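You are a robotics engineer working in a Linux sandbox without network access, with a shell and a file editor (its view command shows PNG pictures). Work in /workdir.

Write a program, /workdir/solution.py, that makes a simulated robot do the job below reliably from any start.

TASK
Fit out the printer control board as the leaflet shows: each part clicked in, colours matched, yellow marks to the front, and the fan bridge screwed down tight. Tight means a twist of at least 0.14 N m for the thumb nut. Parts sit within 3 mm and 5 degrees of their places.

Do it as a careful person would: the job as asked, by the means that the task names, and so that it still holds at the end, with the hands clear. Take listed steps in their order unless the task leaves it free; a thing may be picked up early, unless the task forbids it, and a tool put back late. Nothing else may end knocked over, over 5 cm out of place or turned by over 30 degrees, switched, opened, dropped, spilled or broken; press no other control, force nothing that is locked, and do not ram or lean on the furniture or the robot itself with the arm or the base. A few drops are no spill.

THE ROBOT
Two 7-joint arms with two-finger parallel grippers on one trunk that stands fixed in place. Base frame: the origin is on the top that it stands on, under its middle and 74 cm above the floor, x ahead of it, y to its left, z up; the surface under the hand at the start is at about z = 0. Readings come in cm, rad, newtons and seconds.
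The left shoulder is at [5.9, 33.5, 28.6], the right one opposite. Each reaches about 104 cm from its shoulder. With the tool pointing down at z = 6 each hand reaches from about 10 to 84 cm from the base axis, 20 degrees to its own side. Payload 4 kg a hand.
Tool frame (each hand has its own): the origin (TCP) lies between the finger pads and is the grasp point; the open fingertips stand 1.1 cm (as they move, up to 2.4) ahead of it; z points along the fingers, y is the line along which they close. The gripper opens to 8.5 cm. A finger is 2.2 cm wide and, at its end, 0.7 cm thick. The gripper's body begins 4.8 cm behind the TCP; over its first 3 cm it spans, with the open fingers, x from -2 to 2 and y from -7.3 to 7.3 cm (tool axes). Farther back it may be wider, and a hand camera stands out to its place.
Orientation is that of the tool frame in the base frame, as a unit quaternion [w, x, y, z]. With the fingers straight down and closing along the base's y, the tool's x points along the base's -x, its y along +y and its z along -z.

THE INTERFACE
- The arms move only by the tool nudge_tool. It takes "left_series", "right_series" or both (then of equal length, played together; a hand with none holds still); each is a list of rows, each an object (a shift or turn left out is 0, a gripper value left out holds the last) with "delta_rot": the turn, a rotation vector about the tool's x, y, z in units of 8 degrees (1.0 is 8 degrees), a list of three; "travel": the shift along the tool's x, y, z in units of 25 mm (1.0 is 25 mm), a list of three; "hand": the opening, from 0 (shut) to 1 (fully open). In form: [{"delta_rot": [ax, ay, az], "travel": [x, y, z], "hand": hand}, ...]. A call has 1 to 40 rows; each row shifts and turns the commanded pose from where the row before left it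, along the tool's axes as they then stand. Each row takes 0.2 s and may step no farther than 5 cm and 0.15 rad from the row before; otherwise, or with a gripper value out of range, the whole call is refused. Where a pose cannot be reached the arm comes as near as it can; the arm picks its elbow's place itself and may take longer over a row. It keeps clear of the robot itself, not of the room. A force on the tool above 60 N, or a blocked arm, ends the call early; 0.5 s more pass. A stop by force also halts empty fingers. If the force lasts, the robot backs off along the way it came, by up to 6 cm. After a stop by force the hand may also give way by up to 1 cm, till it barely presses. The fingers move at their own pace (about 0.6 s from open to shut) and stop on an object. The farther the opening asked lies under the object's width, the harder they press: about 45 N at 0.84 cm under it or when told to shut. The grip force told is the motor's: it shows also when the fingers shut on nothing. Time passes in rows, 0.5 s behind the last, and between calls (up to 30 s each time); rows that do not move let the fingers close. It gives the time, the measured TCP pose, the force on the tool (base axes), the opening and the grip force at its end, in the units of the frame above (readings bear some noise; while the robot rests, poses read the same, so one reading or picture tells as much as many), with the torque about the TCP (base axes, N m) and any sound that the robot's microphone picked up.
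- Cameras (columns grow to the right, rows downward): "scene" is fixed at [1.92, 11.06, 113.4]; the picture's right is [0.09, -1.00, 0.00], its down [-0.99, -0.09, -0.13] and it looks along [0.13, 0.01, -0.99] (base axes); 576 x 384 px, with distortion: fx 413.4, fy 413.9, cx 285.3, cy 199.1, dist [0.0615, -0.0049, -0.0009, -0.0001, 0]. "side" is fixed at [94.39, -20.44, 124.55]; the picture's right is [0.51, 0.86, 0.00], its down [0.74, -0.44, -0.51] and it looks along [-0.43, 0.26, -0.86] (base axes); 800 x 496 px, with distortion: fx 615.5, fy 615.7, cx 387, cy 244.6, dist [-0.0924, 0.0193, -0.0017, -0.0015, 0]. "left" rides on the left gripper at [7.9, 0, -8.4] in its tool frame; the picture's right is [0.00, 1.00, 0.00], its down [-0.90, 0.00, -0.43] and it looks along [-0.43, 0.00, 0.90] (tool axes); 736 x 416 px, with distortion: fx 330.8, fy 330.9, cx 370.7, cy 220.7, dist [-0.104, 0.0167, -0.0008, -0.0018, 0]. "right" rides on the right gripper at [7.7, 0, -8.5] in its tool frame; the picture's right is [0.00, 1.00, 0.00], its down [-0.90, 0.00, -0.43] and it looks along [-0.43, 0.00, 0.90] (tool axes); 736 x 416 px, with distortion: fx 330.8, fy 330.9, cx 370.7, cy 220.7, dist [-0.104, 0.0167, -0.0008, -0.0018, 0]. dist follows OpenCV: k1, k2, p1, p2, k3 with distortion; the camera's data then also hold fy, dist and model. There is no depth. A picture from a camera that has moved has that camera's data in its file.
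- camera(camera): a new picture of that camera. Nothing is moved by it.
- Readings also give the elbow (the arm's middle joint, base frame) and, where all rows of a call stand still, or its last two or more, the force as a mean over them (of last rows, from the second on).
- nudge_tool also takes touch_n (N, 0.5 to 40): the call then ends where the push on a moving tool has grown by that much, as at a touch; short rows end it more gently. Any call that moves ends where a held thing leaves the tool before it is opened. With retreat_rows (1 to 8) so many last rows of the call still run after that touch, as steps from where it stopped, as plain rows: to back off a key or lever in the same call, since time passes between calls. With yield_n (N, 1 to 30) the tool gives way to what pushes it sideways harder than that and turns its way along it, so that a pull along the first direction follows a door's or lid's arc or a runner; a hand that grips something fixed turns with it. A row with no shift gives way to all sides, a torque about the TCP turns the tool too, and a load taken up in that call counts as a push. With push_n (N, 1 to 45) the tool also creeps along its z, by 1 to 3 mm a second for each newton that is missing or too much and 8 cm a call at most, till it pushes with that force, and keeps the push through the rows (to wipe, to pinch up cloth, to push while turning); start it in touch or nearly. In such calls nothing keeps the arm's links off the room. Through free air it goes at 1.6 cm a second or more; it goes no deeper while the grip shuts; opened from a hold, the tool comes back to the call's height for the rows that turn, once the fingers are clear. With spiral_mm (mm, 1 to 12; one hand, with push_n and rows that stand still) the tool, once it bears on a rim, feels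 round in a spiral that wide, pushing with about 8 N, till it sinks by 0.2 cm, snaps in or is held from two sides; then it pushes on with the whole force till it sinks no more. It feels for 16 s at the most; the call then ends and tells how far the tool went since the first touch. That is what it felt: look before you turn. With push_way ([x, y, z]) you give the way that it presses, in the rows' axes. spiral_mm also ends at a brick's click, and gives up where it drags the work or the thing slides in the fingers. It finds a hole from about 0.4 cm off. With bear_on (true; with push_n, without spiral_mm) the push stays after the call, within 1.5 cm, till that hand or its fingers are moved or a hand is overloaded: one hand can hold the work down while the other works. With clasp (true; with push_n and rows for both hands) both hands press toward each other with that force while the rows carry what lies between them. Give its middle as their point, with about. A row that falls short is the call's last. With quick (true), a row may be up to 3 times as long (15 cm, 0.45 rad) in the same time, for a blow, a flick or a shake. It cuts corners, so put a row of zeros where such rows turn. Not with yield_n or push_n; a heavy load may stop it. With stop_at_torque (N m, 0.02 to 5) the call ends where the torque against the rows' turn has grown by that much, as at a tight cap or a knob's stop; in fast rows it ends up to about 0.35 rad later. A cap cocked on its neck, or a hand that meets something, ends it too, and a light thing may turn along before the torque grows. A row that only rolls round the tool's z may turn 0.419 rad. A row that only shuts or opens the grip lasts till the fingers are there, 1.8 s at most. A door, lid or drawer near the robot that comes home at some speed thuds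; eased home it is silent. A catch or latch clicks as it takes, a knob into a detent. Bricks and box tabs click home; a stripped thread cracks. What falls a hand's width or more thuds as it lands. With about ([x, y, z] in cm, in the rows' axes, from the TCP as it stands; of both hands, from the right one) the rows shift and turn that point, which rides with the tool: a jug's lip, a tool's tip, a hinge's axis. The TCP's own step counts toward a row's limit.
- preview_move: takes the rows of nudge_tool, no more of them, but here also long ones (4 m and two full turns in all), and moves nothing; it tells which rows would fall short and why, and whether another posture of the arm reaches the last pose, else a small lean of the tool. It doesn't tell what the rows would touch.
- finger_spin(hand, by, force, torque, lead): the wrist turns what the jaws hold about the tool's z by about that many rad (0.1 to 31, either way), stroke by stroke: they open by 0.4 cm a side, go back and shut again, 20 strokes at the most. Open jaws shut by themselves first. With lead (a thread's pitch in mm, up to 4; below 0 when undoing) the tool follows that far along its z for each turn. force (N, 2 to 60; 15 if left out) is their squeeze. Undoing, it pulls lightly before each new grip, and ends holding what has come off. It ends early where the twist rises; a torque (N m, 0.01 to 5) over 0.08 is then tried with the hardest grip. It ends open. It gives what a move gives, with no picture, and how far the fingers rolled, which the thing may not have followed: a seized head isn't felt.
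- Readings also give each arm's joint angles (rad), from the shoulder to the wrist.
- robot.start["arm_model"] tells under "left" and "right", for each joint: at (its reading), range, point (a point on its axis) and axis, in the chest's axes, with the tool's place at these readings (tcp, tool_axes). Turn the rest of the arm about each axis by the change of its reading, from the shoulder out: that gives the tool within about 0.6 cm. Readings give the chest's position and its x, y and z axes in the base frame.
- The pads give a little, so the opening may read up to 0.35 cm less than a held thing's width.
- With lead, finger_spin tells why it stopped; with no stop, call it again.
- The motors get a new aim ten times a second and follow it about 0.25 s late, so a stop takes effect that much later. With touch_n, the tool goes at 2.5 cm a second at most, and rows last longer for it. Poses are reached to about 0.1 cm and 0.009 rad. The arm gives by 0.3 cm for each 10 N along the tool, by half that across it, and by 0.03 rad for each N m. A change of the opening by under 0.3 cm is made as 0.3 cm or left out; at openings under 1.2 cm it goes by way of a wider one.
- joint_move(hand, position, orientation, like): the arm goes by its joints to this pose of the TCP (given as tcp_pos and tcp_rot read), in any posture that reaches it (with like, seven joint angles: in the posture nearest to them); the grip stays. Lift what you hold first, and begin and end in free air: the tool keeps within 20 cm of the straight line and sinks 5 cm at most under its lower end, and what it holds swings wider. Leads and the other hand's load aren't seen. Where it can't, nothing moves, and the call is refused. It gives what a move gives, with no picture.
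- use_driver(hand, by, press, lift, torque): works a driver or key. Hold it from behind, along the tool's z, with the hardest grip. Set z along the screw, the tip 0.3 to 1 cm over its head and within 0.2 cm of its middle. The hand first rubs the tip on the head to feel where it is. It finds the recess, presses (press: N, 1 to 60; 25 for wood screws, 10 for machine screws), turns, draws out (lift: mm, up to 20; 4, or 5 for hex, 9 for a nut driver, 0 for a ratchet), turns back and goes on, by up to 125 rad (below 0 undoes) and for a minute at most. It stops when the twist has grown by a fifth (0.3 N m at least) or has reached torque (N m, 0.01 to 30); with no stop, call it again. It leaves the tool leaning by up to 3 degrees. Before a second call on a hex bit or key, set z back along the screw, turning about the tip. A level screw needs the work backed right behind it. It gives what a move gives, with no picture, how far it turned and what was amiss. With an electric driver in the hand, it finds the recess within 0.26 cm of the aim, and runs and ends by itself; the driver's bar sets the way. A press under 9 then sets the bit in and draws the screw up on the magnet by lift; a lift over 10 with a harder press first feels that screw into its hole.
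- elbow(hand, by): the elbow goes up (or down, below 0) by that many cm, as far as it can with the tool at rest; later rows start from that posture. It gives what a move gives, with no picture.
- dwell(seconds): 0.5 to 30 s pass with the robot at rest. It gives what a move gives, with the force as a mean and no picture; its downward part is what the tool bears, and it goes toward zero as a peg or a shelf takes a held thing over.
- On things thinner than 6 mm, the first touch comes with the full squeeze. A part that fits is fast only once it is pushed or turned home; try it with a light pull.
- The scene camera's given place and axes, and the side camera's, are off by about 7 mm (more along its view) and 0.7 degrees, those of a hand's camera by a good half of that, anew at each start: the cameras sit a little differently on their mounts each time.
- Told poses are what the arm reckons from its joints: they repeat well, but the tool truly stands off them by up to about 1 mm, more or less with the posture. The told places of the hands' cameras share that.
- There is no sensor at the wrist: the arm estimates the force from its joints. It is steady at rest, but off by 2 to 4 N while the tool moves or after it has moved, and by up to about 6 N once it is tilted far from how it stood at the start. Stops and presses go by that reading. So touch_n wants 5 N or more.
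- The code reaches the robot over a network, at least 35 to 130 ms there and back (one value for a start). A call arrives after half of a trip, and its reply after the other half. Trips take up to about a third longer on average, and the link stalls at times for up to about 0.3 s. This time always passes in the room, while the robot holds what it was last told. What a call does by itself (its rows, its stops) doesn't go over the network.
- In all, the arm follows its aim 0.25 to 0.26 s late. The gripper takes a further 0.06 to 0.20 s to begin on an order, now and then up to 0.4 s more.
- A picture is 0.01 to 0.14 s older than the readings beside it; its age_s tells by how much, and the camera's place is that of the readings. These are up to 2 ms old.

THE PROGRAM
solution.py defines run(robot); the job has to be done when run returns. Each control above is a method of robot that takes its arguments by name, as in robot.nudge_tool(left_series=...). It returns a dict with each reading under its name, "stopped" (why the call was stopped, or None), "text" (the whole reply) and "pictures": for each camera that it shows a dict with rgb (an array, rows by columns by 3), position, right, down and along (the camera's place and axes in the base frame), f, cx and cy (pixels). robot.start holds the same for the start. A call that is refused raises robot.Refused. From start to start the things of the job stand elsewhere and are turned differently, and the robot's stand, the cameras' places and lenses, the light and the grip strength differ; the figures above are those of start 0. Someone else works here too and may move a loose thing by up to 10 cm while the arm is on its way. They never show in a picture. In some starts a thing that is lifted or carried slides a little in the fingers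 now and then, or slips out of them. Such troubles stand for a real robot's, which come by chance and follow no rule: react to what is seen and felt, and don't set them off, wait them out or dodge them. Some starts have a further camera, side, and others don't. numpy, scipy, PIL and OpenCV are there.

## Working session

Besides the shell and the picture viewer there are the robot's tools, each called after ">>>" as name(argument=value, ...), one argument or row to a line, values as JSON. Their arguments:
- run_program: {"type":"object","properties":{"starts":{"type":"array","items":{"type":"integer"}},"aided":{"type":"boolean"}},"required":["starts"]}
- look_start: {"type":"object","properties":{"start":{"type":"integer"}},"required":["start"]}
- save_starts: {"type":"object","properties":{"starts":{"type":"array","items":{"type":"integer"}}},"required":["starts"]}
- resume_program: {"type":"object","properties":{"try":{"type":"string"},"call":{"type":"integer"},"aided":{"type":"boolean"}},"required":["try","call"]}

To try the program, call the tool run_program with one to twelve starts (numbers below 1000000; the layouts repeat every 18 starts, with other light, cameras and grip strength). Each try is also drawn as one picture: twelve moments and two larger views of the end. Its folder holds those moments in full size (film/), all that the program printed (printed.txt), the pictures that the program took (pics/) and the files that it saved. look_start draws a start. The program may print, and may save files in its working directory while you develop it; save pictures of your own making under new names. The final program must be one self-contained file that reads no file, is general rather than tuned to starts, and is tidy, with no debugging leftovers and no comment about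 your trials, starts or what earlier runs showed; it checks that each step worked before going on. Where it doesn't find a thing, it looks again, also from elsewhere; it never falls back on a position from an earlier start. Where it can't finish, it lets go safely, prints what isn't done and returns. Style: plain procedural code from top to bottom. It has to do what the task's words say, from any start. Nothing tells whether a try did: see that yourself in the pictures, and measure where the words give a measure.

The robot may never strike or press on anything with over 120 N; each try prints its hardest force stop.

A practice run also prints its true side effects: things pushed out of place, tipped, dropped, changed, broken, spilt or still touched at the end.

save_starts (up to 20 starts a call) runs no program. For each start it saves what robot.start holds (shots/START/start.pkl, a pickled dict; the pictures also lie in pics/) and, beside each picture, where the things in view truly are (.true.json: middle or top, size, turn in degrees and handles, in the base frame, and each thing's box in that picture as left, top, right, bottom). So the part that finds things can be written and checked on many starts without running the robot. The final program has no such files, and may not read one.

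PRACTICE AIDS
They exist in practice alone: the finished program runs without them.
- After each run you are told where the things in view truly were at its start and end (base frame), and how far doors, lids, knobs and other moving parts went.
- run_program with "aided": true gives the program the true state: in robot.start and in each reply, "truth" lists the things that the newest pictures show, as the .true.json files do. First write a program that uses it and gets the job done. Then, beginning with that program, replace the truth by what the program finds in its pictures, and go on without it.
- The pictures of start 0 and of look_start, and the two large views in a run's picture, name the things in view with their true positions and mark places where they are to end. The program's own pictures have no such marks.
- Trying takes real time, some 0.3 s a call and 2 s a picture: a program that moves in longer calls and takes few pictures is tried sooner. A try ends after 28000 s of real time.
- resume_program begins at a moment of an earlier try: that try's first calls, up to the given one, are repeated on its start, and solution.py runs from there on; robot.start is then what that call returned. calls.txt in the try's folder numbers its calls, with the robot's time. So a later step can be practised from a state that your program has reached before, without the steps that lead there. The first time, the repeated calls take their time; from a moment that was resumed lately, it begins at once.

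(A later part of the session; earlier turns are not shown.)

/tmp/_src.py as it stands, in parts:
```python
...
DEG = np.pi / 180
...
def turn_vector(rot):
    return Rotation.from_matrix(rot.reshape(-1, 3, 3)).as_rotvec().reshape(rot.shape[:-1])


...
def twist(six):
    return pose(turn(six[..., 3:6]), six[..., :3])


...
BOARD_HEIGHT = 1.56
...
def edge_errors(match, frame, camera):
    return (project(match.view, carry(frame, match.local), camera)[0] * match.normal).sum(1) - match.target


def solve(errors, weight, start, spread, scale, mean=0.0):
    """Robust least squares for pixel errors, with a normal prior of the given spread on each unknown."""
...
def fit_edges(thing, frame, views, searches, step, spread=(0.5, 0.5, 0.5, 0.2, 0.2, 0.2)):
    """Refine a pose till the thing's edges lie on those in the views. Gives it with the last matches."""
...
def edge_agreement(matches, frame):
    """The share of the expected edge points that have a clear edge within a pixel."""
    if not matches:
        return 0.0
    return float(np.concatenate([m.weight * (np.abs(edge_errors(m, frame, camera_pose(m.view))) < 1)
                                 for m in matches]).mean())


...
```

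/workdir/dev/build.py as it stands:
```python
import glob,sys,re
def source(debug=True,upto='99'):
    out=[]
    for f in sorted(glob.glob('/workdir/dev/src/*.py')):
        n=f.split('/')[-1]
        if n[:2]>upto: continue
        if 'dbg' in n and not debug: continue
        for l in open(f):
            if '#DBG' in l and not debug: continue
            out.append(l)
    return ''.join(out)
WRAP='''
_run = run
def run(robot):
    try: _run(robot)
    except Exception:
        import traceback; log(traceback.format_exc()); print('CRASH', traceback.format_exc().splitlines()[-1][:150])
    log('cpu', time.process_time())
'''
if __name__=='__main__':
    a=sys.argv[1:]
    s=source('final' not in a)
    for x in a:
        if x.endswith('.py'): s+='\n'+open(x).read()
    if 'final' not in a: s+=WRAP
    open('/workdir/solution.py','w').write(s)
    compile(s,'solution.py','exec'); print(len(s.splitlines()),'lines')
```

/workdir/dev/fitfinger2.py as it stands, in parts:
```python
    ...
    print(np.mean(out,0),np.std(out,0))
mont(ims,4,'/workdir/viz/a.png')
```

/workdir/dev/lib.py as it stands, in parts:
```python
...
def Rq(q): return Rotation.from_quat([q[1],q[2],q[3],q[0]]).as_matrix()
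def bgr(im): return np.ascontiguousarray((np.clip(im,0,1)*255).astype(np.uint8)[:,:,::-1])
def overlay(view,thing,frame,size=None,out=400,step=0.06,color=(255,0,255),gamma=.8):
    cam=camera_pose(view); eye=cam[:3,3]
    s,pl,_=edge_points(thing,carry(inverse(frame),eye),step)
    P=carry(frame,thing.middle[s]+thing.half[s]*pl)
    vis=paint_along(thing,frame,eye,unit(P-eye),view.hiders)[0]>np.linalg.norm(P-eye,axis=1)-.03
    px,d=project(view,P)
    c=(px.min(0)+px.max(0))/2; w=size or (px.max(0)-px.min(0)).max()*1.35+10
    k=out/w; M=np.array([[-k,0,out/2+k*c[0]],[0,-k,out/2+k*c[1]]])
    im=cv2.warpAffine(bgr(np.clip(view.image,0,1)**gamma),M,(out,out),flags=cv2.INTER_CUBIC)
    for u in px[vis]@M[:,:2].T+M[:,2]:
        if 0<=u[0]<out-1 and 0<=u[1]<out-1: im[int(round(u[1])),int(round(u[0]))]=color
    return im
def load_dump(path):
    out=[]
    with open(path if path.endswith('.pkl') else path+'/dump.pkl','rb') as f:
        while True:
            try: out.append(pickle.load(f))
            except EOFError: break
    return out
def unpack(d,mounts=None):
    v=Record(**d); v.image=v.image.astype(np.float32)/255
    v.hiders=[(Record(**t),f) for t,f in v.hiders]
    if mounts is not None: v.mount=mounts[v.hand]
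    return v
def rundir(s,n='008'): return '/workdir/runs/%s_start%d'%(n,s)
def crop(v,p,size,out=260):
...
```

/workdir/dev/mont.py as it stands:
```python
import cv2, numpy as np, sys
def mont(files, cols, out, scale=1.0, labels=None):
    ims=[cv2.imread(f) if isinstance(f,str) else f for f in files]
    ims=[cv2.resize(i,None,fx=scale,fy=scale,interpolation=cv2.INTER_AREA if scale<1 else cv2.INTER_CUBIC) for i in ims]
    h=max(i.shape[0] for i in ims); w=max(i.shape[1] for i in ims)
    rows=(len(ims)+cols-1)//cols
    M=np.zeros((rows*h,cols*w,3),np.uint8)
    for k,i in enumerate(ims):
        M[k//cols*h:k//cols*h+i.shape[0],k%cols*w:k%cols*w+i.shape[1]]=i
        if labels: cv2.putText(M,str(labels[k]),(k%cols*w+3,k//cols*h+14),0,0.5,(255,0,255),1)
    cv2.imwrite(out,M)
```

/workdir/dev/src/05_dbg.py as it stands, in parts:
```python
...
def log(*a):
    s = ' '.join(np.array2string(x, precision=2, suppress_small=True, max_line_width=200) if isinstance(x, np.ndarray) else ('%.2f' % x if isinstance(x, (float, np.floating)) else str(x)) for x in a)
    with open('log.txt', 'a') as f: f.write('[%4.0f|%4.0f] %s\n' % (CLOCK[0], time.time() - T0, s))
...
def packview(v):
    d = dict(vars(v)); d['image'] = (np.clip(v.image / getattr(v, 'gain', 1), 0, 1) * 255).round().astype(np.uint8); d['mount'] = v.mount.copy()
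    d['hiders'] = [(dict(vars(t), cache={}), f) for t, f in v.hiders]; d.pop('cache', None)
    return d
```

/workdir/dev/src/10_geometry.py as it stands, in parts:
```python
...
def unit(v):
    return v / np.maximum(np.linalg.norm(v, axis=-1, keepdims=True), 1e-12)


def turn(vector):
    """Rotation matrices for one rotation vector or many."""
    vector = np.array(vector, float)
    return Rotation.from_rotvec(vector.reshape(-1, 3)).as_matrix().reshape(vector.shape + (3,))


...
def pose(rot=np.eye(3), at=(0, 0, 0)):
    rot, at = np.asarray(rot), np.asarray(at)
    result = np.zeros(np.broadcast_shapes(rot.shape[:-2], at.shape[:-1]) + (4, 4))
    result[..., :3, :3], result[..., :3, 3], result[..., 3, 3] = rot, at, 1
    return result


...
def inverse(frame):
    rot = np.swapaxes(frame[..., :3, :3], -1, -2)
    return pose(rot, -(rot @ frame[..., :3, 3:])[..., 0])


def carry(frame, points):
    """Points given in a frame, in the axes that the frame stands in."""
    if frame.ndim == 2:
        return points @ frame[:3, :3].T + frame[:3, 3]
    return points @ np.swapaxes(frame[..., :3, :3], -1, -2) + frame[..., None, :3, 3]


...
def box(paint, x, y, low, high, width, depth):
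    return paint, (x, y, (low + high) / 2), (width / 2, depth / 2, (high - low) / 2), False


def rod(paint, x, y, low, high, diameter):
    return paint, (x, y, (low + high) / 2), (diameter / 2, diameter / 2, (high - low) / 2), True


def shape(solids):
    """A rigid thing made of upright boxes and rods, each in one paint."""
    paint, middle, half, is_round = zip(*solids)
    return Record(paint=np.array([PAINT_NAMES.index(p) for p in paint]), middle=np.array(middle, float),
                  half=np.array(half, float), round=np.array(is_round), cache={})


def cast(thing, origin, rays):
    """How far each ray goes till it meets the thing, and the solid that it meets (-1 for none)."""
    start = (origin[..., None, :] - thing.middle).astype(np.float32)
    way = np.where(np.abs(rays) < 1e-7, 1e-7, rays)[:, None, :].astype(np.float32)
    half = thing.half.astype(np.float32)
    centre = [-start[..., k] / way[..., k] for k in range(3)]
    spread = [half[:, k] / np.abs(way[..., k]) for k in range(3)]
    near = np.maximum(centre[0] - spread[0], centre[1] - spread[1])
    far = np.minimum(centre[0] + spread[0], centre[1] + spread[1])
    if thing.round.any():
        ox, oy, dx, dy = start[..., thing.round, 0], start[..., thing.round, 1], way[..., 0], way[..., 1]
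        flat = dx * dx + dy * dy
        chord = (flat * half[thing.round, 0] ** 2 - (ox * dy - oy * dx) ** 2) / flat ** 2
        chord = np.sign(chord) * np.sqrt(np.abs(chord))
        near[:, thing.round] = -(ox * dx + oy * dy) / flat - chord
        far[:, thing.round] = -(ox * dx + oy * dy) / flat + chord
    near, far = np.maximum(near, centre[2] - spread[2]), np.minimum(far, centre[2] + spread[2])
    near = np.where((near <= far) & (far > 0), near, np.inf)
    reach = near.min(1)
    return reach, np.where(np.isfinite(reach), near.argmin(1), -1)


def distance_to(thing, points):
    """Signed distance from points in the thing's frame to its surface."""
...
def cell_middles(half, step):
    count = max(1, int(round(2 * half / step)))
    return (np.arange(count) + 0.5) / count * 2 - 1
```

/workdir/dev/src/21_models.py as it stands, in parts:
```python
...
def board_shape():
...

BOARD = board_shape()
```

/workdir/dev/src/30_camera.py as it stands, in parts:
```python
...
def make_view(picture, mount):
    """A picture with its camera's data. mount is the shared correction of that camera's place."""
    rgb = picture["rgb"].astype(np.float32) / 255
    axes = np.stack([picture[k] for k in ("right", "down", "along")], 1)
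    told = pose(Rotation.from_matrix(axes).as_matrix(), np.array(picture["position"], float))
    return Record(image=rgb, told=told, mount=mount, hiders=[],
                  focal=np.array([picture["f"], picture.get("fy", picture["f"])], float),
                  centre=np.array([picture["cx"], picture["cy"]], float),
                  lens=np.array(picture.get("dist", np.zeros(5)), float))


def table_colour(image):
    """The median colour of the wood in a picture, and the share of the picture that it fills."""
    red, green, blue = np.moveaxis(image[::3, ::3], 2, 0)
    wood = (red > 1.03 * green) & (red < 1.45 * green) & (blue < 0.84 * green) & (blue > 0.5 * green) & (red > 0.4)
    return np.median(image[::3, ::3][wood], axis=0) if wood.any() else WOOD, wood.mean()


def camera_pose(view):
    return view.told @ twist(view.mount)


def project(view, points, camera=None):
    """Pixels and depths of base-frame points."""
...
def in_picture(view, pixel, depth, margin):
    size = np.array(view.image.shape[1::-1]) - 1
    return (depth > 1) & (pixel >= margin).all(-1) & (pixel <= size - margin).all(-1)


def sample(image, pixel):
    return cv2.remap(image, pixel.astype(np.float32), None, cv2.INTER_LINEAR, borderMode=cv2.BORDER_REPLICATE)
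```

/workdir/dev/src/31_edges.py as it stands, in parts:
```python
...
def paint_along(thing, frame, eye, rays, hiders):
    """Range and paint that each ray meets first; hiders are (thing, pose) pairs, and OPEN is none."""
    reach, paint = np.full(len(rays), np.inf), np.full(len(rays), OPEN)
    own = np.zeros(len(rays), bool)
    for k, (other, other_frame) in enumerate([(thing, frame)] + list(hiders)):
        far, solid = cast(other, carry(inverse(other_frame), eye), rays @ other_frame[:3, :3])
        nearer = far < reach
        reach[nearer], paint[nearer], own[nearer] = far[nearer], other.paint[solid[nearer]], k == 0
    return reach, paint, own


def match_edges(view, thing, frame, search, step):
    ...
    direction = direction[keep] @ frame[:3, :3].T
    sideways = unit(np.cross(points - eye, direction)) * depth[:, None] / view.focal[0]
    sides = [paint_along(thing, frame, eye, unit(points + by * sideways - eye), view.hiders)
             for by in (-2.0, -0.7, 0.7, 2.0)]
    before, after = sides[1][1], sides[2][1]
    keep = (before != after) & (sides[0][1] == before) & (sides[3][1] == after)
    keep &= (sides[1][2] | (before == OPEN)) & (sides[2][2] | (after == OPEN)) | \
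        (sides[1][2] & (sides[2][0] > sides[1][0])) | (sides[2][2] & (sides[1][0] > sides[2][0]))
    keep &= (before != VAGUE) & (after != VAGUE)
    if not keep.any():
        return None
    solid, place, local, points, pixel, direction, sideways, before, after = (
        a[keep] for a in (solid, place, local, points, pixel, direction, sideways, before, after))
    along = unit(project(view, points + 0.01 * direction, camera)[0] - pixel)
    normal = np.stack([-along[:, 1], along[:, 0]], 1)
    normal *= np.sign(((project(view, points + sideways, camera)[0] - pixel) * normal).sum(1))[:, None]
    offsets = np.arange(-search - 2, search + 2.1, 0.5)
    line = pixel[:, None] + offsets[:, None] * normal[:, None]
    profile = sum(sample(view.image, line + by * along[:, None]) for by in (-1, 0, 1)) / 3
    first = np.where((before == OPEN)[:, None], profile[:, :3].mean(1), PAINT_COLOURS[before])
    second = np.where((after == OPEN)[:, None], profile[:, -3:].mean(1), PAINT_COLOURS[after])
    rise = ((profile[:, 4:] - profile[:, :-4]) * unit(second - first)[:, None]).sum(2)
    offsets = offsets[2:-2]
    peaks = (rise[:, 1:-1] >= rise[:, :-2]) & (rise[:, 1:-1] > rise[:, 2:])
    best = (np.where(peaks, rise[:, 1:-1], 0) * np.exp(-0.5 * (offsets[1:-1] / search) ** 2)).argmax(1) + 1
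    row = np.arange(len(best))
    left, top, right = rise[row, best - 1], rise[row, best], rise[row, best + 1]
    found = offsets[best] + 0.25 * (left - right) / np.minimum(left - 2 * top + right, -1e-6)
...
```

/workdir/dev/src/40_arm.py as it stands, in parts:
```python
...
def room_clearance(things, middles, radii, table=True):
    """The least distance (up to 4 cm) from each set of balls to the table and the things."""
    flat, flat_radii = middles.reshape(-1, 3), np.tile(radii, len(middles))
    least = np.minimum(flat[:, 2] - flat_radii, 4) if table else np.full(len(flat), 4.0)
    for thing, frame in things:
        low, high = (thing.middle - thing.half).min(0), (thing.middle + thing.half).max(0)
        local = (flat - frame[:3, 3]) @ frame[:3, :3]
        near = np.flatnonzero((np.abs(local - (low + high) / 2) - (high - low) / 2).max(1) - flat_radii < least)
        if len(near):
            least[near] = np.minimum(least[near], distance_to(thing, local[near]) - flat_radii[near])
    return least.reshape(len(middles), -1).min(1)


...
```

```bash
cd /workdir/dev; python3 - <<'E'
old={"wood": (0.72, 0.59, 0.40), "black": (0.07, 0.07, 0.07), "white": (0.85, 0.85, 0.83),
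    "metal": (0.6, 0.6, 0.6), "grey": (0.33, 0.33, 0.33), "board": (0.15, 0.35, 0.17),
    "yellow": (0.85, 0.72, 0.15), "brass": (0.6, 0.43, 0.1),
    "red": (0.62, 0.12, 0.12), "blue": (0.12, 0.24, 0.55), "purple": (0.33, 0.15, 0.45),
    "green": (0.17, 0.48, 0.19), "orange": (0.8, 0.36, 0.14), "teal": (0.1, 0.45, 0.45),
    "navy": (0.08, 0.08, 0.15),"pale":(.78,.66,.45)}
out='''

# ---------------------------------------------------------------- what things look like

# Each paint's spread in hue, and its colour in shade, in plain light and in bright light.
PAINTS = {
'''
for k,c in old.items():
    out+='    "%s": (%.2f, %s),\n'%(k,0.06 if k in('wood','white','pale') else 0.13,', '.join(str(tuple(int(255*x*g) for x in c)) for g in (.55,1,1.25)))
out+='}\n'
open('src/19_table.py','w').write(out)
E
cat > src/20_paints.py <<'E'
PAINT_NAMES = list(PAINTS) + ["pins", "vague", "open"]
WOOD, BRASS, PINS, VAGUE, OPEN = (PAINT_NAMES.index(p) for p in ("wood", "brass", "pins", "vague", "open"))
PAINT_COLOURS = np.array([paint[2] for paint in PAINTS.values()] + [(128, 128, 128)] * 3) / 255
LEVELS = 40


def hue_and_light(colours):
    red, green, blue = np.moveaxis(np.log(colours + 0.06), -1, 0)
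    return np.stack([red - green, blue - green, (red + green + blue) / 3], -1).astype(np.float32)


def paint_table():
    """The likelihood of every colour under each paint."""
    levels = 1.5 * ((np.arange(LEVELS) + 0.5) / LEVELS) ** 2
    colours = hue_and_light(np.stack(np.meshgrid(levels, levels, levels, indexing="ij"), -1))
    table = []
    for spread, *shades in PAINTS.values():
        dark, plain, bright = hue_and_light(np.array(shades) / 255)
        scale = np.array([spread, spread, 0.1 + 0.06 * (bright - dark)[2]], np.float32)
        tones = np.r_[np.linspace(dark, plain, 4), np.linspace(plain, bright, 4)]
        table.append(np.mean([(1 + (((colours - tone) / scale) ** 2).sum(-1) / 6) ** -4.5
                              for tone in tones], 0) / scale.prod())
    anything = np.mean(table, 0) + 0.3
    table += [(table[BRASS] + table[WOOD] / 2 + anything) / 2.5, anything, anything]
    return np.stack(table, -1).astype(np.float32)


PAINT_TABLE = paint_table()


def paint_odds(colours):
    index = (np.sqrt(np.clip(colours / 1.5, 0, 0.999)) * LEVELS).astype(int)
    return PAINT_TABLE[index[..., 0], index[..., 1], index[..., 2]]


def finger_tip(gap):
    """How far the fingertips stand ahead of the TCP."""
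    return np.sqrt(5.75 ** 2 - (gap / 2 - 0.55) ** 2) - 3.32


def finger_shape(gap):
    tip, face = finger_tip(gap), gap / 2
    solids = [box("vague", 0, 0, -9, -4.8, 5, 9)]
    for side in (-1, 1):
        solids += [box("black", 0, side * (face + 0.06), tip - 3.75, tip, 2.2, 0.12),
                   box("grey", 0, side * (face + 0.41), tip - 3.75, tip, 2.2, 0.58),
                   box("vague", 0, side * (face + 1.0), tip - 4, tip - 0.6, 1.5, 0.6),
                   box("vague", 0, side * (face + 1.7), tip - 8, tip - 3.6, 3.6, 4.2)]
    return shape(solids)
E
cat > src/22_parts.py <<'E'


def driver_shape(paint):
    solids = [box(paint, 0, 0, 0.25, 0.41, 1.52, 2.03), box(paint, 0, 0.25, 0.41, 1.7, 0.92, 1.15),
              box("yellow", 0, -0.8, 0.41, 0.43, 0.9, 0.3)]
    for x in (-0.635, 0.635):
        solids += [box("black", x, 0, 0, 0.25, 0.25, 2.03), box("pins", x, 0, -0.6, 0, 0.07, 1.85)]
    return shape(solids)


def relay_shape():
    return shape([box("black", 0, 0, 0, 1.55, 1.6, 2.0), box("yellow", 0, -0.8, 1.55, 1.57, 1.3, 0.35),
                  box("vague", 0, 0.15, 1.55, 1.56, 1.3, 1.0)] +
                 [box("metal", x, 0, -0.65, 0, 0.2, 1.1) for x in (-0.505, 0.505)])


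def processor_shape():
    solids = [box("navy", 0, 0, 0.25, 0.41, 1.8, 4.5), box("yellow", 0, -2.05, 0.41, 0.43, 1.2, 0.3),
              box("metal", 0, 0.45, 0.41, 0.7, 1.25, 1.5), box("metal", 0, 1.85, 0.41, 0.7, 0.8, 0.7)]
    for x in (-0.762, 0.762):
        solids += [box("black", x, 0, 0, 0.25, 0.25, 3.8), box("pins", x, 0, -0.6, 0, 0.07, 3.63),
                   box("vague", x, 0, 0.41, 0.45, 0.16, 3.7)]
    return shape(solids)


def fuse_shape(paint):
    return shape([box(paint, 0, 0, 0, 1.13, 1.8, 0.4), box(paint, 0, 0, 1.13, 1.33, 1.9, 0.52)] +
                 [box("metal", x, 0, -0.65, 0, 0.52, 0.08) for x in (-0.47, 0.47)])


def terminal_shape(paint, width):
    return shape([box(paint, 0, 0, 0, 1.4, width, 1.4), box(paint, 0, 0, -0.8, 0, width - 0.15, 0.7),
                  box("yellow", 0, -0.53, 1.4, 1.42, width - 0.2, 0.25),
                  box("vague", 0, 0.1, 1.4, 1.41, width - 0.25, 0.35)])


def ring_shape(paint, height, diameter, bore):
    return shape([rod(paint, 0, 0, 0, height, diameter), rod("black", 0, 0, -0.003, height + 0.003, bore)])


def bridge_shape():
    solids = [box("teal", 0, 0, 0, 0.4, 20.6, 4.4)]
    for side in (-1, 1):
        solids += [box("black", side * 3.8, 0, 0.4, 1.4, 4, 4), rod("white", side * 3.8, 0, 1.4, 1.41, 1.3),
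                   rod("vague", side * 9.2, 0, -0.003, 0.403, 0.62)]
    return shape(solids)


HOLDER = shape([box("white", 0, 0, 0, 0.6, 19, 10)])
REST = shape([box("pale", 0, 0, 0, 0.6, 13, 1)] + [box("pale", x, 0, 0, 1.4, 1, 5.2) for x in (-7, 7)])
LEAFLET = shape([box("white", 0, 0.2, 0, 29, 42, 0.4)])
E
cat > src/32_regions.py <<'E'


def directions_index(ways):
    """The cell of a 24 x 12 grid on the sphere that each direction falls into."""
    around = (np.arctan2(ways[..., 1], ways[..., 0]) / (2 * np.pi) % 1 * 24).astype(int) % 24
    return around * 12 + (np.arccos(np.clip(ways[..., 2], -1, 1)) / np.pi * 11.999).astype(int)


def surface_of(thing):
    """Points over the thing's surface, their paints, and the area that each shows in each direction."""
    if "surface" in thing.cache:
        return thing.cache["surface"]
    low, high = bounds(thing)
    step = np.sqrt(((high - low) * np.roll(high - low, 1)).sum() / 200)
    points, normals, areas, paints = [], [], [], []
    for paint, middle, half, is_round in zip(thing.paint, thing.middle, thing.half, thing.round):
        for axis in (2,) if is_round else range(3):
            first, second = np.eye(3)[[axis - 1, axis - 2]] * half
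            grid = np.array(list(itertools.product(cell_middles(first.max(), step), cell_middles(second.max(), step))))
            area = 4 * first.max() * second.max() / len(grid)
            grid = grid[np.linalg.norm(grid, axis=1) < (1 if is_round else 2)]
            for normal in np.eye(3)[axis] * [[-1], [1]]:
                points.append(middle + normal * half + grid @ np.array([first, second]))
                normals.append(np.tile(normal, (len(grid), 1)))
                areas.append(np.full(len(grid), area))
        if is_round:
            grid = np.array(list(itertools.product(cell_middles(np.pi * half[0], step), cell_middles(half[2], step))))
            normals.append(np.c_[np.cos(np.pi * grid[:, 0]), np.sin(np.pi * grid[:, 0]), np.zeros(len(grid))])
            points.append(middle + (normals[-1] + grid[:, 1:] * Z) * half)
            areas.append(np.full(len(grid), 4 * np.pi * half[0] * half[2] / len(grid)))
        paints += [paint] * (sum(map(len, points)) - len(paints))
    points, normals, areas, paints = (*map(np.concatenate, (points, normals, areas)), np.array(paints))
    outer = (distance_to(thing, points + 0.002 * normals) > 0) & (paints != VAGUE) & (areas > 0.1 * step ** 2)
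    points, normals, areas, paints = points[outer], normals[outer], areas[outer], paints[outer]
    shown = []
    for around, down in itertools.product((np.arange(24) + 0.5) * np.pi / 12, (np.arange(12) + 0.5) * np.pi / 12):
        way = np.array([np.cos(around) * np.sin(down), np.sin(around) * np.sin(down), np.cos(down)])
        free = cast(thing, points + 0.002 * normals, np.tile(way, (len(points), 1)))[1] < 0
        shown.append(free * areas * np.maximum(normals @ way, 0))
    thing.cache["surface"] = points.astype(np.float32), paints, np.array(shown, np.float32)
    return thing.cache["surface"]


def evidence(view, centre, radius, known):
    """A close-up of the view around a point, telling for each paint how much better than the known
    things it explains each pixel, and how far off those things are."""
    eye = camera_pose(view)[:3, 3]
    distance, way = np.linalg.norm(centre - eye), unit(centre - eye)
    across = unit(np.cross(camera_pose(view)[:3, 1], way))
    axes = np.stack([across, np.cross(way, across), way], 1)
    span = radius / np.sqrt(max(distance ** 2 - radius ** 2, 0.3 * distance ** 2))
    size = int(np.clip(2 * span * view.focal[0], 24, 110))
    line = span * cell_middles(size / 2, 1)
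    rays = unit(np.stack([*np.meshgrid(line, line), np.ones((size, size))], -1)) @ axes.T
    pixel, depth = project(view, eye + distance * rays)
    reach, paint, _ = paint_along(TABLE, pose(), eye, rays.reshape(-1, 3), view.hiders + known)
    odds = paint_odds(sample(view.image, pixel) * view.gain).reshape(size * size, -1)
    behind = 0.8 * odds[np.arange(len(odds)), paint] + 0.2 * odds[:, VAGUE]
    gain = np.clip(np.log(0.95 * odds + 0.05 * odds[:, VAGUE:VAGUE + 1]) - np.log(behind)[:, None], -3, 3)
    reach = np.where(in_picture(view, pixel, depth, 1).ravel(), reach * (rays @ way).ravel(), 0)
    gain = cv2.GaussianBlur(gain.reshape(size, size, -1), (0, 0), 0.7).reshape(size * size, -1)
    return Record(camera=inverse(pose(axes, eye)), size=size, focal=size / 2 / span, gain=gain,
                  reach=reach.astype(np.float32), weight=min(1.0, 22 / distance))


def region_score(thing, frames, closeups):
    """For each pose, the evidence over the area that the thing would show, and that area."""
    points, paints, shown = surface_of(thing)
    total, area = np.zeros(len(frames)), np.zeros(len(frames))
    middle = np.mean(bounds(thing), 0)
    for closeup in closeups:
        seen = (closeup.camera @ frames).astype(np.float32)
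        x, y, depth = (seen[:, k, :3] @ points.T + seen[:, k, 3:] for k in range(3))
        column, row = (np.clip(v * closeup.focal / np.maximum(depth, 1) + closeup.size / 2, 0, closeup.size - 1)
                       .astype(np.int32) for v in (x, y))
        index = row * closeup.size + column
        weight = shown[directions_index(unit(inverse(seen)[:, :3, 3] - middle))] * (closeup.reach[index] > depth - 0.3)
        total += closeup.weight * (weight * closeup.gain[index, paints]).sum(1)
        area += closeup.weight * weight.sum(1)
    return total, area


def climb(score, frames, pivot, spread, keep, rounds=9, tries=14):
    """Improve many poses by ever smaller random shifts and turns (base axes), dropping the weaker ones."""
    random = np.random.default_rng(2)
    values = score(frames)
    counts = np.geomspace(len(frames), min(keep, len(frames)), rounds).round().astype(int)
    for count, scale in zip(counts, np.geomspace(1, 0.15, rounds)):
        best = np.argsort(-values)[:count]
        frames, values = frames[best], values[best]
        steps = random.normal(size=(count, tries * max(1, 12 // count), 6)) * np.array(spread) * scale
        steps[:, ::2, 3:] *= 0.3
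        rots = turn(steps[..., 3:]) @ frames[:, None, :3, :3]
        moved = pose(rots, carry(frames, pivot[None]) + steps[..., :3] - rots @ pivot)
        scores = score(moved.reshape(-1, 4, 4)).reshape(count, -1)
        better = scores.max(1) > values
        frames[better], values[better] = moved[np.arange(count), scores.argmax(1)][better], scores.max(1)[better]
    order = np.argsort(-values)
    return frames[order], values[order]
E
python3 - <<'E'
import re
p='/workdir/dev/src/10_geometry.py'; s=open(p).read()
s=s.replace('''def cast(thing''','''def bounds(thing):
    return (thing.middle - thing.half).min(0), (thing.middle + thing.half).max(0)


def cast(thing''')
open(p,'w').write(s)
p='/workdir/dev/src/40_arm.py'; s=open(p).read()
s=s.replace("low, high = (thing.middle - thing.half).min(0), (thing.middle + thing.half).max(0)","low, high = bounds(thing)")
open(p,'w').write(s)
p='/workdir/dev/src/21_models.py'; s=open(p).read()
s=s.replace("BOARD = board_shape()\n",'BOARD = board_shape()\nTABLE = shape([box("wood", 0, 0, -5, 0, 900, 900)])\n')
open(p,'w').write(s)
p='/workdir/dev/src/31_edges.py'; s=open(p).read()
s=s.replace('''        far, solid = cast(other, carry(inverse(other_frame), eye), rays @ other_frame[:3, :3])
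        nearer = far < reach
        reach[nearer], paint[nearer], own[nearer] = far[nearer], other.paint[solid[nearer]], k == 0
''','''        low, high = bounds(other)
        middle, radius = carry(other_frame, (low + high) / 2) - eye, np.linalg.norm(high - low) / 2
        near = np.flatnonzero(middle @ middle - np.maximum(rays @ middle, 0) ** 2 < radius ** 2)
        if len(near):
            far, solid = cast(other, carry(inverse(other_frame), eye), rays[near] @ other_frame[:3, :3])
            hit = far < reach[near]
            reach[near[hit]], paint[near[hit]], own[near[hit]] = far[hit], other.paint[solid[hit]], k == 0
''')
s=s.replace("keep &= (before != VAGUE) & (after != VAGUE)","keep &= ~np.isin(before, (PINS, VAGUE)) & ~np.isin(after, (PINS, VAGUE))")
s=s.replace("for by in (-1, 0, 1)) / 3\n","for by in (-1, 0, 1)) * view.gain / 3\n")
open(p,'w').write(s)
p='/workdir/dev/src/30_camera.py'; s=open(p).read()
s=s.replace('''    rgb = picture["rgb"].astype(np.float32) / 255
''','')
s=s.replace("Record(image=rgb, told=told, mount=mount, hiders=[],",'Record(image=np.ascontiguousarray(picture["rgb"]), told=told, mount=mount, hiders=[],')
s=s[:s.index("def table_colour")]+'''def table_gain(image):
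    """Factors that bring the wood in a picture to its usual colour, or None if it shows too little wood."""
    pixels = image[::3, ::3].reshape(-1, 3).astype(np.float32)
    red, green, blue = pixels.T
    wood = (red > 1.03 * green) & (red < 1.5 * green) & (blue < 0.84 * green) & (blue > 0.48 * green) & (red > 90)
    if wood.mean() < 0.04:
        return None
    hue = np.median(pixels[wood] / green[wood, None], axis=0)
    return (PAINT_COLOURS[WOOD] / hue / np.percentile(green[wood], 60)).astype(np.float32)


'''+s[s.index("def camera_pose"):]
s=s.replace("    return cv2.remap(image, pixel.astype(np.float32), None, cv2.INTER_LINEAR, borderMode=cv2.BORDER_REPLICATE)",
"    return cv2.remap(image, pixel.astype(np.float32), None, cv2.INTER_LINEAR,\n                     borderMode=cv2.BORDER_REPLICATE).astype(np.float32)")
open(p,'w').write(s)
p='/workdir/dev/src/05_dbg.py'; s=open(p).read()
s=s.replace("d['image'] = (np.clip(v.image / getattr(v, 'gain', 1), 0, 1) * 255).round().astype(np.uint8); ","")
open(p,'w').write(s)
p='/workdir/dev/lib.py'; s=open(p).read()
s=s.replace("def bgr(im): return np.ascontiguousarray((np.clip(im,0,1)*255).astype(np.uint8)[:,:,::-1])","def bgr(im): return np.ascontiguousarray((im if im.dtype==np.uint8 else (np.clip(im,0,1)*255).astype(np.uint8))[:,:,::-1])")
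s=s.replace("bgr(np.clip(view.image,0,1)**gamma)","bgr((view.image/255.)**gamma)")
s=s.replace("v=Record(**d); v.image=v.image.astype(np.float32)/255\n","v=Record(**d)\n    if not hasattr(v,'gain'):\n        v.gain=table_gain(v.image)\n        if v.gain is None: v.gain=np.ones(3,np.float32)/255\n")
open(p,'w').write(s)
E
cat > /tmp/a.py <<'E'
import sys; sys.path.insert(0,'/workdir/dev')
import time; t=time.time()
from lib import *
print(time.time()-t)
t=time.time()
for th in (driver_shape('red'),fuse_shape('red'),BOARD,bridge_shape(),ring_shape('orange',3.4,1.3,.62)):
    p,pa,sh=surface_of(th); print(len(p),np.bincount(pa),sh.sum(1).mean(),time.time()-t)
for s in range(36,48):
    V=[unpack(d) for n,c,d in load_dump(rundir(s)) if n=='view']
    out=[]
    for h in ('left','right'):
        g=np.array([v.gain for v in V if v.hand==h])*255
        out+=[np.median(g/g[:,1:2],0)[::2],(g/g[:,1:2]).std(0)[::2],np.percentile(g[:,1],[0,50,100])]
    print(s,*out)
E
python3 /tmp/a.py
```

```text
1.0917134284973145
372 [  0  40   0   0   0   0   6   0 202   0   0   0   0   0   0   0 124] 3.5598805 0.08104324340820312
335 [  0   0   0  70   0   0   0   0 265] 1.9677866 0.18306398391723633
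332 [  0  67   5   0 180  73   3   0   0   0   0   0   4] 214.08073 0.5593910217285156
412 [  0  88   8   0   0   0   0   0   0   0   0   0   0 316] 65.21141 0.7395329475402832
344 [  0  18   0   0   0   0   0   0   0   0   0   0 326] 3.90742 0.87203049659729
36 [0.916 1.11 ] [0.012 0.011] [1.007 1.128 1.271] [0.922 1.109] [0.039 0.062] [1.056 1.19  1.364]
37 [1.008 0.977] [0.018 0.018] [0.802 0.862 0.955] [1.057 0.983] [0.023 0.04 ] [0.714 0.781 0.898]
38 [0.963 1.078] [0.012 0.015] [1.014 1.111 1.19 ] [0.977 1.026] [0.013 0.02 ] [0.943 1.075 1.136]
39 [0.988 1.031] [0.013 0.016] [0.893 0.987 1.087] [0.997 1.035] [0.013 0.024] [0.867 0.962 1.034]
40 [0.963 1.024] [0.011 0.013] [1.095 1.145 1.339] [1.01  1.031] [0.01  0.015] [1.23  1.442 1.562]
41 [0.97  1.017] [0.014 0.018] [1.064 1.163 1.376] [0.944 1.041] [0.011 0.017] [1.145 1.25  1.456]
42 [0.919 1.092] [0.011 0.019] [1.119 1.22  1.456] [0.892 1.109] [0.032 0.048] [1.24  1.333 1.471]
43 [0.891 1.126] [0.01  0.012] [1.402 1.471 1.613] [0.964 1.055] [0.015 0.026] [0.98  1.136 1.22 ]
44 [0.967 1.056] [0.007 0.009] [0.932 0.987 1.103] [1.018 1.01 ] [0.012 0.013] [1.007 1.049 1.103]
45 [1.046 0.943] [0.013 0.013] [0.893 0.955 1.014] [1.037 0.944] [0.01  0.014] [0.82  0.909 0.987]
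46 [0.941 1.067] [0.009 0.013] [1.095 1.21  1.293] [0.985 1.016] [0.011 0.015] [1.02  1.181 1.282]
47 [0.846 1.118] [0.027 0.061] [0.987 1.095 1.163] [1.041 0.978] [0.01  0.015] [0.909 1.    1.154]
```

```bash
cd /workdir/dev; cat > src/33_find.py <<'E'


# ---------------------------------------------------------------- finding things

GRID_STEP = 0.5
GRID = np.stack(np.meshgrid(np.arange(-10, 70, GRID_STEP), np.arange(-66, 76, GRID_STEP), [0.8]), -1)[:, :, 0]
FLAT = np.array([1, 1, 0, 0, 0, 1])


def gain_over(view, pixel, paint):
    """How much better each paint explains the pixels than the paints that are expected there."""
    odds = paint_odds(sample(view.image, pixel) * view.gain).reshape(len(paint), -1)
    expected = 0.8 * odds[np.arange(len(odds)), paint] + 0.2 * odds[:, VAGUE]
    return np.clip(np.log(0.95 * odds + 0.05 * odds[:, VAGUE:VAGUE + 1]) - np.log(expected)[:, None], -3, 3)


def table_map(views, known):
    """The mean evidence for each paint over a grid just above the table."""
    total, count = 0, 0.7
    for view in views:
        eye = camera_pose(view)[:3, 3]
        pixel, depth = project(view, GRID)
        seen = in_picture(view, pixel, depth, 1).ravel()
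        away = (GRID - eye).reshape(-1, 3)
        reach, paint = np.zeros(len(away)), np.full(len(away), VAGUE)
        reach[seen], paint[seen], _ = paint_along(TABLE, pose(), eye, unit(away[seen]), view.hiders + known)
        weight = ((reach > np.linalg.norm(away, axis=1) - 2) * unit(away)[:, 2] ** 2).astype(np.float32)
        total = total + weight[:, None] * np.maximum(gain_over(view, pixel, paint), -1)
        count = count + weight[:, None]
    return (total / count).reshape(GRID.shape[:2] + (-1,))


def peaks_of(evidence_map, paints, blur, count):
    """The places where the paints show most."""
    level = np.maximum(evidence_map[..., [PAINT_NAMES.index(p) for p in paints]].max(2), 0).astype(np.float32)
    level = cv2.GaussianBlur(level, (0, 0), blur / GRID_STEP)
    window = np.ones((2 * int(1.5 * blur / GRID_STEP) + 1,) * 2)
    tops = (level == cv2.dilate(level, window)) & (level > 0.1)
    return GRID[tops][np.argsort(-level[tops])[:count]]


def best_views(views, point, known, count):
    """The views that show a point best."""
    worth = []
    for view in views:
        eye = camera_pose(view)[:3, 3]
        points = point + np.array([[0, 0, 0], [1, 1, 0], [1, -1, 0], [-1, 1, 0], [-1, -1, 0]]) * 0.8
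        reach = paint_along(TABLE, pose(), eye, unit(points - eye), view.hiders + known)[0]
        distance = np.linalg.norm(point - eye)
        worth.append((in_picture(view, *project(view, points), 4) & (reach > distance - 3.5)).mean() ** 2 / distance)
    return [views[k] for k in np.argsort(worth)[::-1][:count] if worth[k] > 0.1 * max(worth)]


def yaws(count, full=2 * np.pi):
    return turn(np.arange(count)[:, None] * full / count * Z)


def scorer(thing, views, centre, radius, known):
    closeups = [evidence(view, centre, radius, known) for view in views]
    return lambda frames: region_score(thing, frames, closeups)[0]


def find_flat(thing, views, known, places, height, rots, slack):
    """The best pose, with its score, of a thing that stands level near one of the places."""
    low, high = bounds(thing)
    found = []
    for place in places:
        centre = np.r_[place[:2], height] + (low + high)[2] / 2 * Z
        score = scorer(thing, best_views(views, centre, known, 4), centre,
                       np.linalg.norm(high - low) / 2 + 1.5 * slack, known)
        frames, values = climb(score, pose(rots, np.r_[place[:2], height]), np.zeros(3),
                               FLAT * [slack, slack, 0, 0, 0, 0.15], 2, 10)
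        found.append((values[0], frames[0]))
    return max(found, key=lambda f: f[0], default=(0, None))


def match_board(view, frame, slack):
    """The board's edges matched in one view, whose camera may be off by the slack; None if they don't fit."""
    score = scorer(BOARD, [view], frame[:3, 3], 16, [])
    frame = climb(score, frame[None].copy(), np.zeros(3), FLAT * slack * [1, 1, 0, 0, 0, 0.03], 1, 6, 5)[0][0]
    frame, matches = fit_edges(BOARD, frame, [view], (5, 4, 3, 2), 0.3, (1, 1, 1, 0.02, 0.02, 0.05))
    if matches and len(matches[0].weight) > 150 and edge_agreement(matches, frame) > 0.35:
        return matches[0]
    return None


def match_fingers(view):
    """The fingers' edges matched in a view, as well as they fit from several first guesses."""
    fingers, bare = view.hiders[0][0], Record(**{**vars(view), "hiders": []})
    score = scorer(fingers, [bare], view.read[:3, 3], 8, [])
    frame = climb(score, view.read[None].copy(), np.zeros(3), [0.4, 0.4, 0.4, 0, 0, 0], 1, 6, 5)[0][0]
    frame, matches = fit_edges(fingers, frame, [bare], (9, 7, 5, 4, 3, 2, 2), 0.12, (1, 1, 1, 0.01, 0.01, 0.01))
    return matches[0] if matches and edge_agreement(matches, frame) > 0.3 else None


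def calibrate(hands, views, board):
    """Correct the hand cameras' mounts from the fingers and the board; gives the board's pose."""
    showing = [v for v in views if in_picture(v, *project(v, board[:3, 3]), 0)]
    on_board = [m for m in (match_board(v, board, 0.7) for v in showing) if m]
    on_fingers = [m for m in map(match_fingers, views) if m]
    names = [hand.name for hand in hands]

    def errors(value):
        frame = board @ twist(value[12:])
        return np.concatenate([
            edge_errors(m, frame if k < len(on_board) else m.view.read,
                        m.view.told @ twist(value[6 * names.index(m.view.hand):][:6]))
            for k, m in enumerate(on_board + on_fingers)])

    value = np.r_[hands[0].mount, hands[1].mount, np.zeros(6)]
    spread = np.r_[np.tile([0.5, 0.5, 0.5, 0.01, 0.01, 0.01], 2), 2, 2, 0.002, 1e-5, 1e-5, 0.1]
    weight = np.concatenate([0.2 * m.weight for m in on_board] + [m.weight for m in on_fingers])
    for scale in (10, 3, 1.2):
        value = solve(errors, weight, value, spread, scale)
    hands[0].mount[:], hands[1].mount[:] = value[:6], value[6:12]
    log("calibrate", len(on_board), len(showing), len(on_fingers), value, [round(float(np.median(np.abs(edge_errors(m, board @ twist(value[12:]), camera_pose(m.view))))), 1) for m in on_board], [round(float(np.median(np.abs(edge_errors(m, m.view.read, camera_pose(m.view))))), 1) for m in on_fingers])  #DBG
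    return board @ twist(value[12:])
E
python3 - <<'E'
p='/workdir/dev/src/32_regions.py'; s=open(p).read()
a=s.index("    odds = paint_odds(sample(view.image, pixel) * view.gain).reshape(size"); b=s.index("    reach = np.where(in_picture(view, pixel, depth, 1)")
s=s[:a]+s[b:]
s=s.replace("gain = cv2.GaussianBlur(gain.reshape(size, size, -1), (0, 0), 0.7).reshape(size * size, -1)","gain = cv2.GaussianBlur(gain_over(view, pixel, paint).reshape(size, size, -1), (0, 0), 0.7).reshape(size * size, -1)")
open(p,'w').write(s)
E
cat >> lib.py <<'E'
def log(*a): print(' '.join(np.array2string(x, precision=3, suppress_small=True, max_line_width=200) if isinstance(x, np.ndarray) else ('%.2f' % x if isinstance(x, (float, np.floating)) else str(x)) for x in a))
def dump(*a): pass
def load_views(s,n='008',mounts=None):
    hands=[Record(name=h,mount=np.zeros(6) if mounts is None else mounts[k].copy()) for k,h in enumerate(('left','right'))]
    V=[unpack(d,{h.name:h.mount for h in hands}) for nm,c,d in load_dump(rundir(s,n)) if nm=='view']
    for v in V:
        if not v.hiders: v.hiders=[(finger_shape(v.gap),v.read)]
    return hands,V
def yaw_of(F): return np.arctan2(F[1,0],F[0,0])/DEG
E
cat > cal_all.py <<'E'
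from lib import *
out={}
for s in map(int,sys.argv[1:]) if sys.argv[1:] else range(36,48):
    t=time.time(); hands,V=load_views(s); S=[v for v in V if v.tag=='survey']
    M=table_map(S,[]); val,B=find_flat(BOARD,S,[],peaks_of(M,['board'],4,2),BOARD_HEIGHT,yaws(16),1.5)
    log(s,val,B[:3,3],yaw_of(B),time.time()-t)
    B=calibrate(hands,[v for v in V if v.tag in('survey','board')],B); log('  ',B[:3,3],yaw_of(B),time.time()-t)
    out[s]=([h.mount for h in hands],B)
if not sys.argv[1:]: pickle.dump(out,open('cal.pkl','wb'))
E
python3 cal_all.py 36 37 41 2>&1 | cut -c1-400
```

```text
36 666.32 [35.035 14.228  1.56 ] -91.96 1.00
calibrate 14 15 18 [-0.082  0.522 -0.439  0.004  0.002 -0.003  0.232  0.1   -0.255  0.002  0.012 -0.     0.158  0.318  0.001  0.    -0.     0.034] [0.3, 0.3, 0.6, 0.5, 0.5, 0.3, 0.4, 0.4, 0.9, 0.5, 0.5, 0.6, 0.5, 0.6] [2.3, 2.4, 0.2, 0.7, 0.3, 1.1, 1.0, 1.7, 2.4, 1.8, 0.2, 2.4, 2.3, 0.4, 0.4, 0.7, 1.0, 0.9]
   [35.347 14.059  1.561] -90.01 6.17
37 543.44 [25.188 18.892  1.56 ] -90.51 0.84
calibrate 14 14 17 [ 0.035 -0.244  0.415 -0.005  0.001 -0.013  0.431  0.131  0.332  0.002  0.003 -0.001 -0.104  0.083  0.001 -0.    -0.     0.01 ] [0.4, 0.5, 0.6, 0.4, 0.4, 0.4, 0.3, 0.5, 0.7, 0.6, 2.7, 0.5, 0.5, 0.4] [1.7, 2.0, 0.4, 0.8, 0.5, 1.7, 0.5, 1.6, 0.3, 1.8, 1.0, 1.4, 1.3, 1.0, 1.0, 1.0, 0.8]
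   [25.272 18.995  1.561] -89.96 6.12
41 472.06 [35.635  3.959  1.56 ] -88.60 0.70
calibrate 14 16 18 [-0.159 -0.217 -0.088 -0.002 -0.008 -0.004 -0.037  0.234 -0.496 -0.002  0.009 -0.005 -0.007 -0.284  0.001  0.     0.    -0.024] [0.3, 0.4, 0.3, 0.4, 0.3, 0.3, 0.2, 0.3, 0.4, 0.3, 0.4, 0.4, 0.3, 0.5] [0.4, 1.0, 2.7, 2.4, 3.8, 0.7, 0.7, 1.4, 1.1, 2.3, 0.6, 1.4, 0.6, 1.0, 0.7, 0.9, 1.2, 0.6]
   [35.351  3.959  1.561] -89.98 6.11
```

```bash
cd /workdir/dev; cat > /tmp/a.py <<'E'
import sys; sys.path.insert(0,'/workdir/dev')
from lib import *
hands,V=load_views(41); ims=[]
for view in V[:10]:
    fingers, bare = view.hiders[0][0], Record(**{**vars(view), "hiders": []})
    score = scorer(fingers, [bare], view.read[:3, 3], 8, [])
    f0 = climb(score, view.read[None].copy(), np.zeros(3), [0.4, 0.4, 0.4, 0, 0, 0], 1, 6, 5)[0][0]
    out=[(inverse(view.read)@f0)[:3,3]]
    for st in (f0,view.read):
        frame, m = fit_edges(fingers, st, [bare], (9, 7, 5, 4, 3, 2, 2), 0.12, (1, 1, 1, 0.01, 0.01, 0.01))
        d=inverse(view.read)@frame; out+=[d[:3,3],turn_vector(d[:3,:3])/DEG,edge_agreement(m,frame)]
    log(*out); ims.append(overlay(bare,fingers,frame,size=420,out=620,gamma=.6)[150:480])
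mont(ims[:6],2,'/workdir/viz/a.png')
E
python3 /tmp/a.py
```

```text
[-0.322  0.255 -0.593] [-0.228  0.22   0.015] [-0.424  0.051  0.013] 0.77 [-0.228  0.22   0.015] [-0.427  0.054  0.011] 0.77
[-0.352  0.195 -0.204] [-0.2    0.192  0.056] [-0.459  0.055 -0.01 ] 0.75 [-0.2    0.192  0.055] [-0.462  0.057 -0.01 ] 0.75
[-0.284  0.336 -0.296] [-0.221  0.332  0.036] [-0.422 -0.034  0.127] 0.77 [-0.21   0.333  0.038] [-0.419  0.05   0.353] 0.46
[-0.271  0.334 -0.249] [-0.225  0.322  0.036] [-0.465  0.094  0.074] 0.77 [-0.225  0.322  0.035] [-0.466  0.099  0.072] 0.77
[-0.301  0.378 -0.156] [-0.189  0.377  0.073] [-0.279  0.099  0.135] 0.77 [ 0.18   0.083 -0.586] [-0.011  0.356 -1.347] 0.45
[-0.081 -0.089  0.002] [ 0.008 -0.113  0.595] [ 0.209 -0.059  0.373] 0.80 [ 0.008 -0.113  0.595] [ 0.21  -0.056  0.375] 0.80
[-0.024 -0.139 -0.097] [ 0.003 -0.107  0.586] [ 0.23  -0.009  0.406] 0.76 [ 0.003 -0.108  0.586] [ 0.225 -0.014  0.405] 0.76
[ 0.043 -0.12  -0.085] [ 0.054 -0.043  0.64 ] [0.276 0.05  0.416] 0.78 [ 0.054 -0.043  0.64 ] [0.276 0.038 0.414] 0.78
[-0.135 -0.078 -0.72 ] [ 0.022 -0.036 -0.552] [0.348 0.079 0.53 ] 0.64 [ 0.026 -0.044  0.638] [0.334 0.078 0.529] 0.78
[-0.082 -0.028 -0.517] [ 0.046 -0.004 -0.378] [0.397 0.034 0.424] 0.69 [ 0.047 -0.011  0.615] [0.365 0.039 0.427] 0.78
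```

View /workdir/viz/a.png

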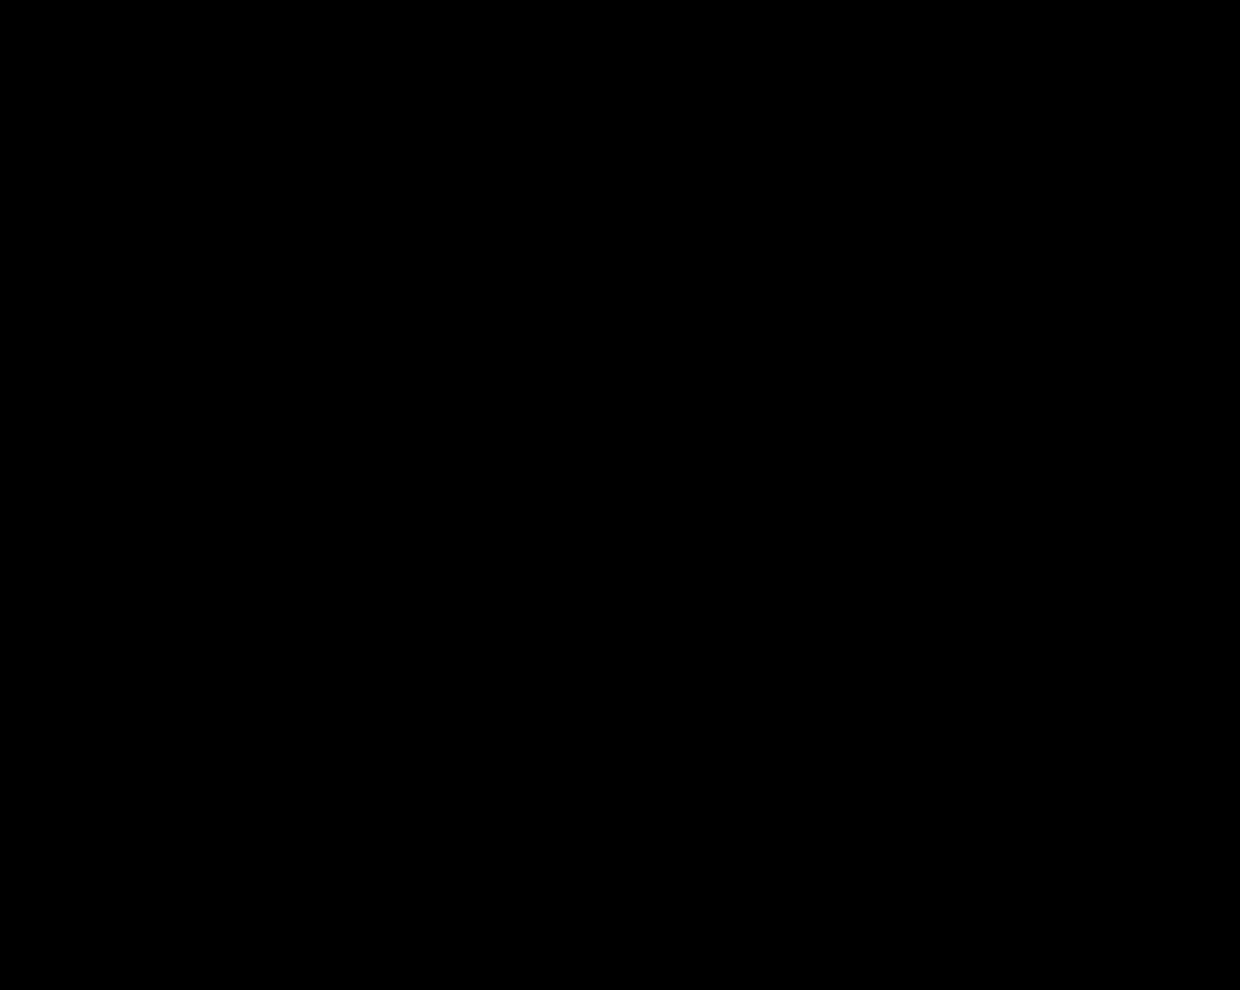

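```bash
cd /workdir/dev; cat > /tmp/a.py <<'E'
import sys; sys.path.insert(0,'/workdir/dev')
from lib import *
hands,V=load_views(41)
for v in V[:16]:
    d=inverse(v.read)@v.told; log(v.hand,d[:3,3],turn_vector(d[:3,:3])/DEG)
E
python3 /tmp/a.py; sed -n 1,12p ../runs/008_start41/calls.txt | cut -c1-200; cat ../runs/008_start41/pics/$(ls ../runs/008_start41/pics | grep json | sed -n 9p) | head -c 700
```

```text
left [ 7.663 -0.061 -8.478] [-19.972 -19.94   88.316]
left [ 7.689 -0.081 -8.437] [-19.963 -19.94   88.36 ]
left [ 7.676  0.071 -8.451] [-19.999 -20.003  88.442]
left [ 7.65   0.04  -8.468] [-19.931 -19.848  88.379]
left [ 7.685  0.14  -8.427] [-19.761 -20.023  88.429]
right [ 7.667 -0.03  -8.43 ] [-20.041 -20.055  88.422]
right [ 7.644 -0.051 -8.458] [-19.989 -19.893  88.329]
right [ 7.681  0.029 -8.413] [-19.884 -19.899  88.368]
right [ 7.649  0.05  -8.422] [-19.824 -19.927  88.475]
right [ 7.686  0.072 -8.424] [-19.904 -19.998  88.352]
left [ 7.699 -0.071 -8.471] [-20.009 -20.001  88.234]
left [ 7.767  0.029 -8.421] [-19.971 -20.171  88.415]
left [ 7.673 -0.025 -8.427] [-20.049 -19.985  88.374]
left [ 7.702 -0.052 -8.425] [-20.052 -20.059  88.463]
right [ 7.708 -0.021 -8.454] [-20.098 -19.954  88.38 ]
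right [ 7.679 -0.026 -8.431] [-19.931 -20.012  88.435]
1 0.7 s preview_move
2 2.0 s nudge_tool
3 2.1 s camera
4 2.3 s preview_move
5 4.3 s nudge_tool
6 4.5 s camera
7 4.7 s preview_move
8 10.5 s nudge_tool
9 10.6 s camera
10 10.8 s preview_move
11 12.7 s nudge_tool
12 12.8 s camera
{"position": [36.3, 35.93, 40.98], "right": [-0.0004, -1.0, -0.001], "down": [-1.0, 0.0004, 0.0051], "along": [-0.0051, 0.001, -1.0], "f": 330.8, "cx": 370.7, "cy": 220.7, "fy": 330.9, "dist": [-0.104, 0.0167, -0.0008, -0.0018, 0], "model": "radial", "age_s": 0.031}
```

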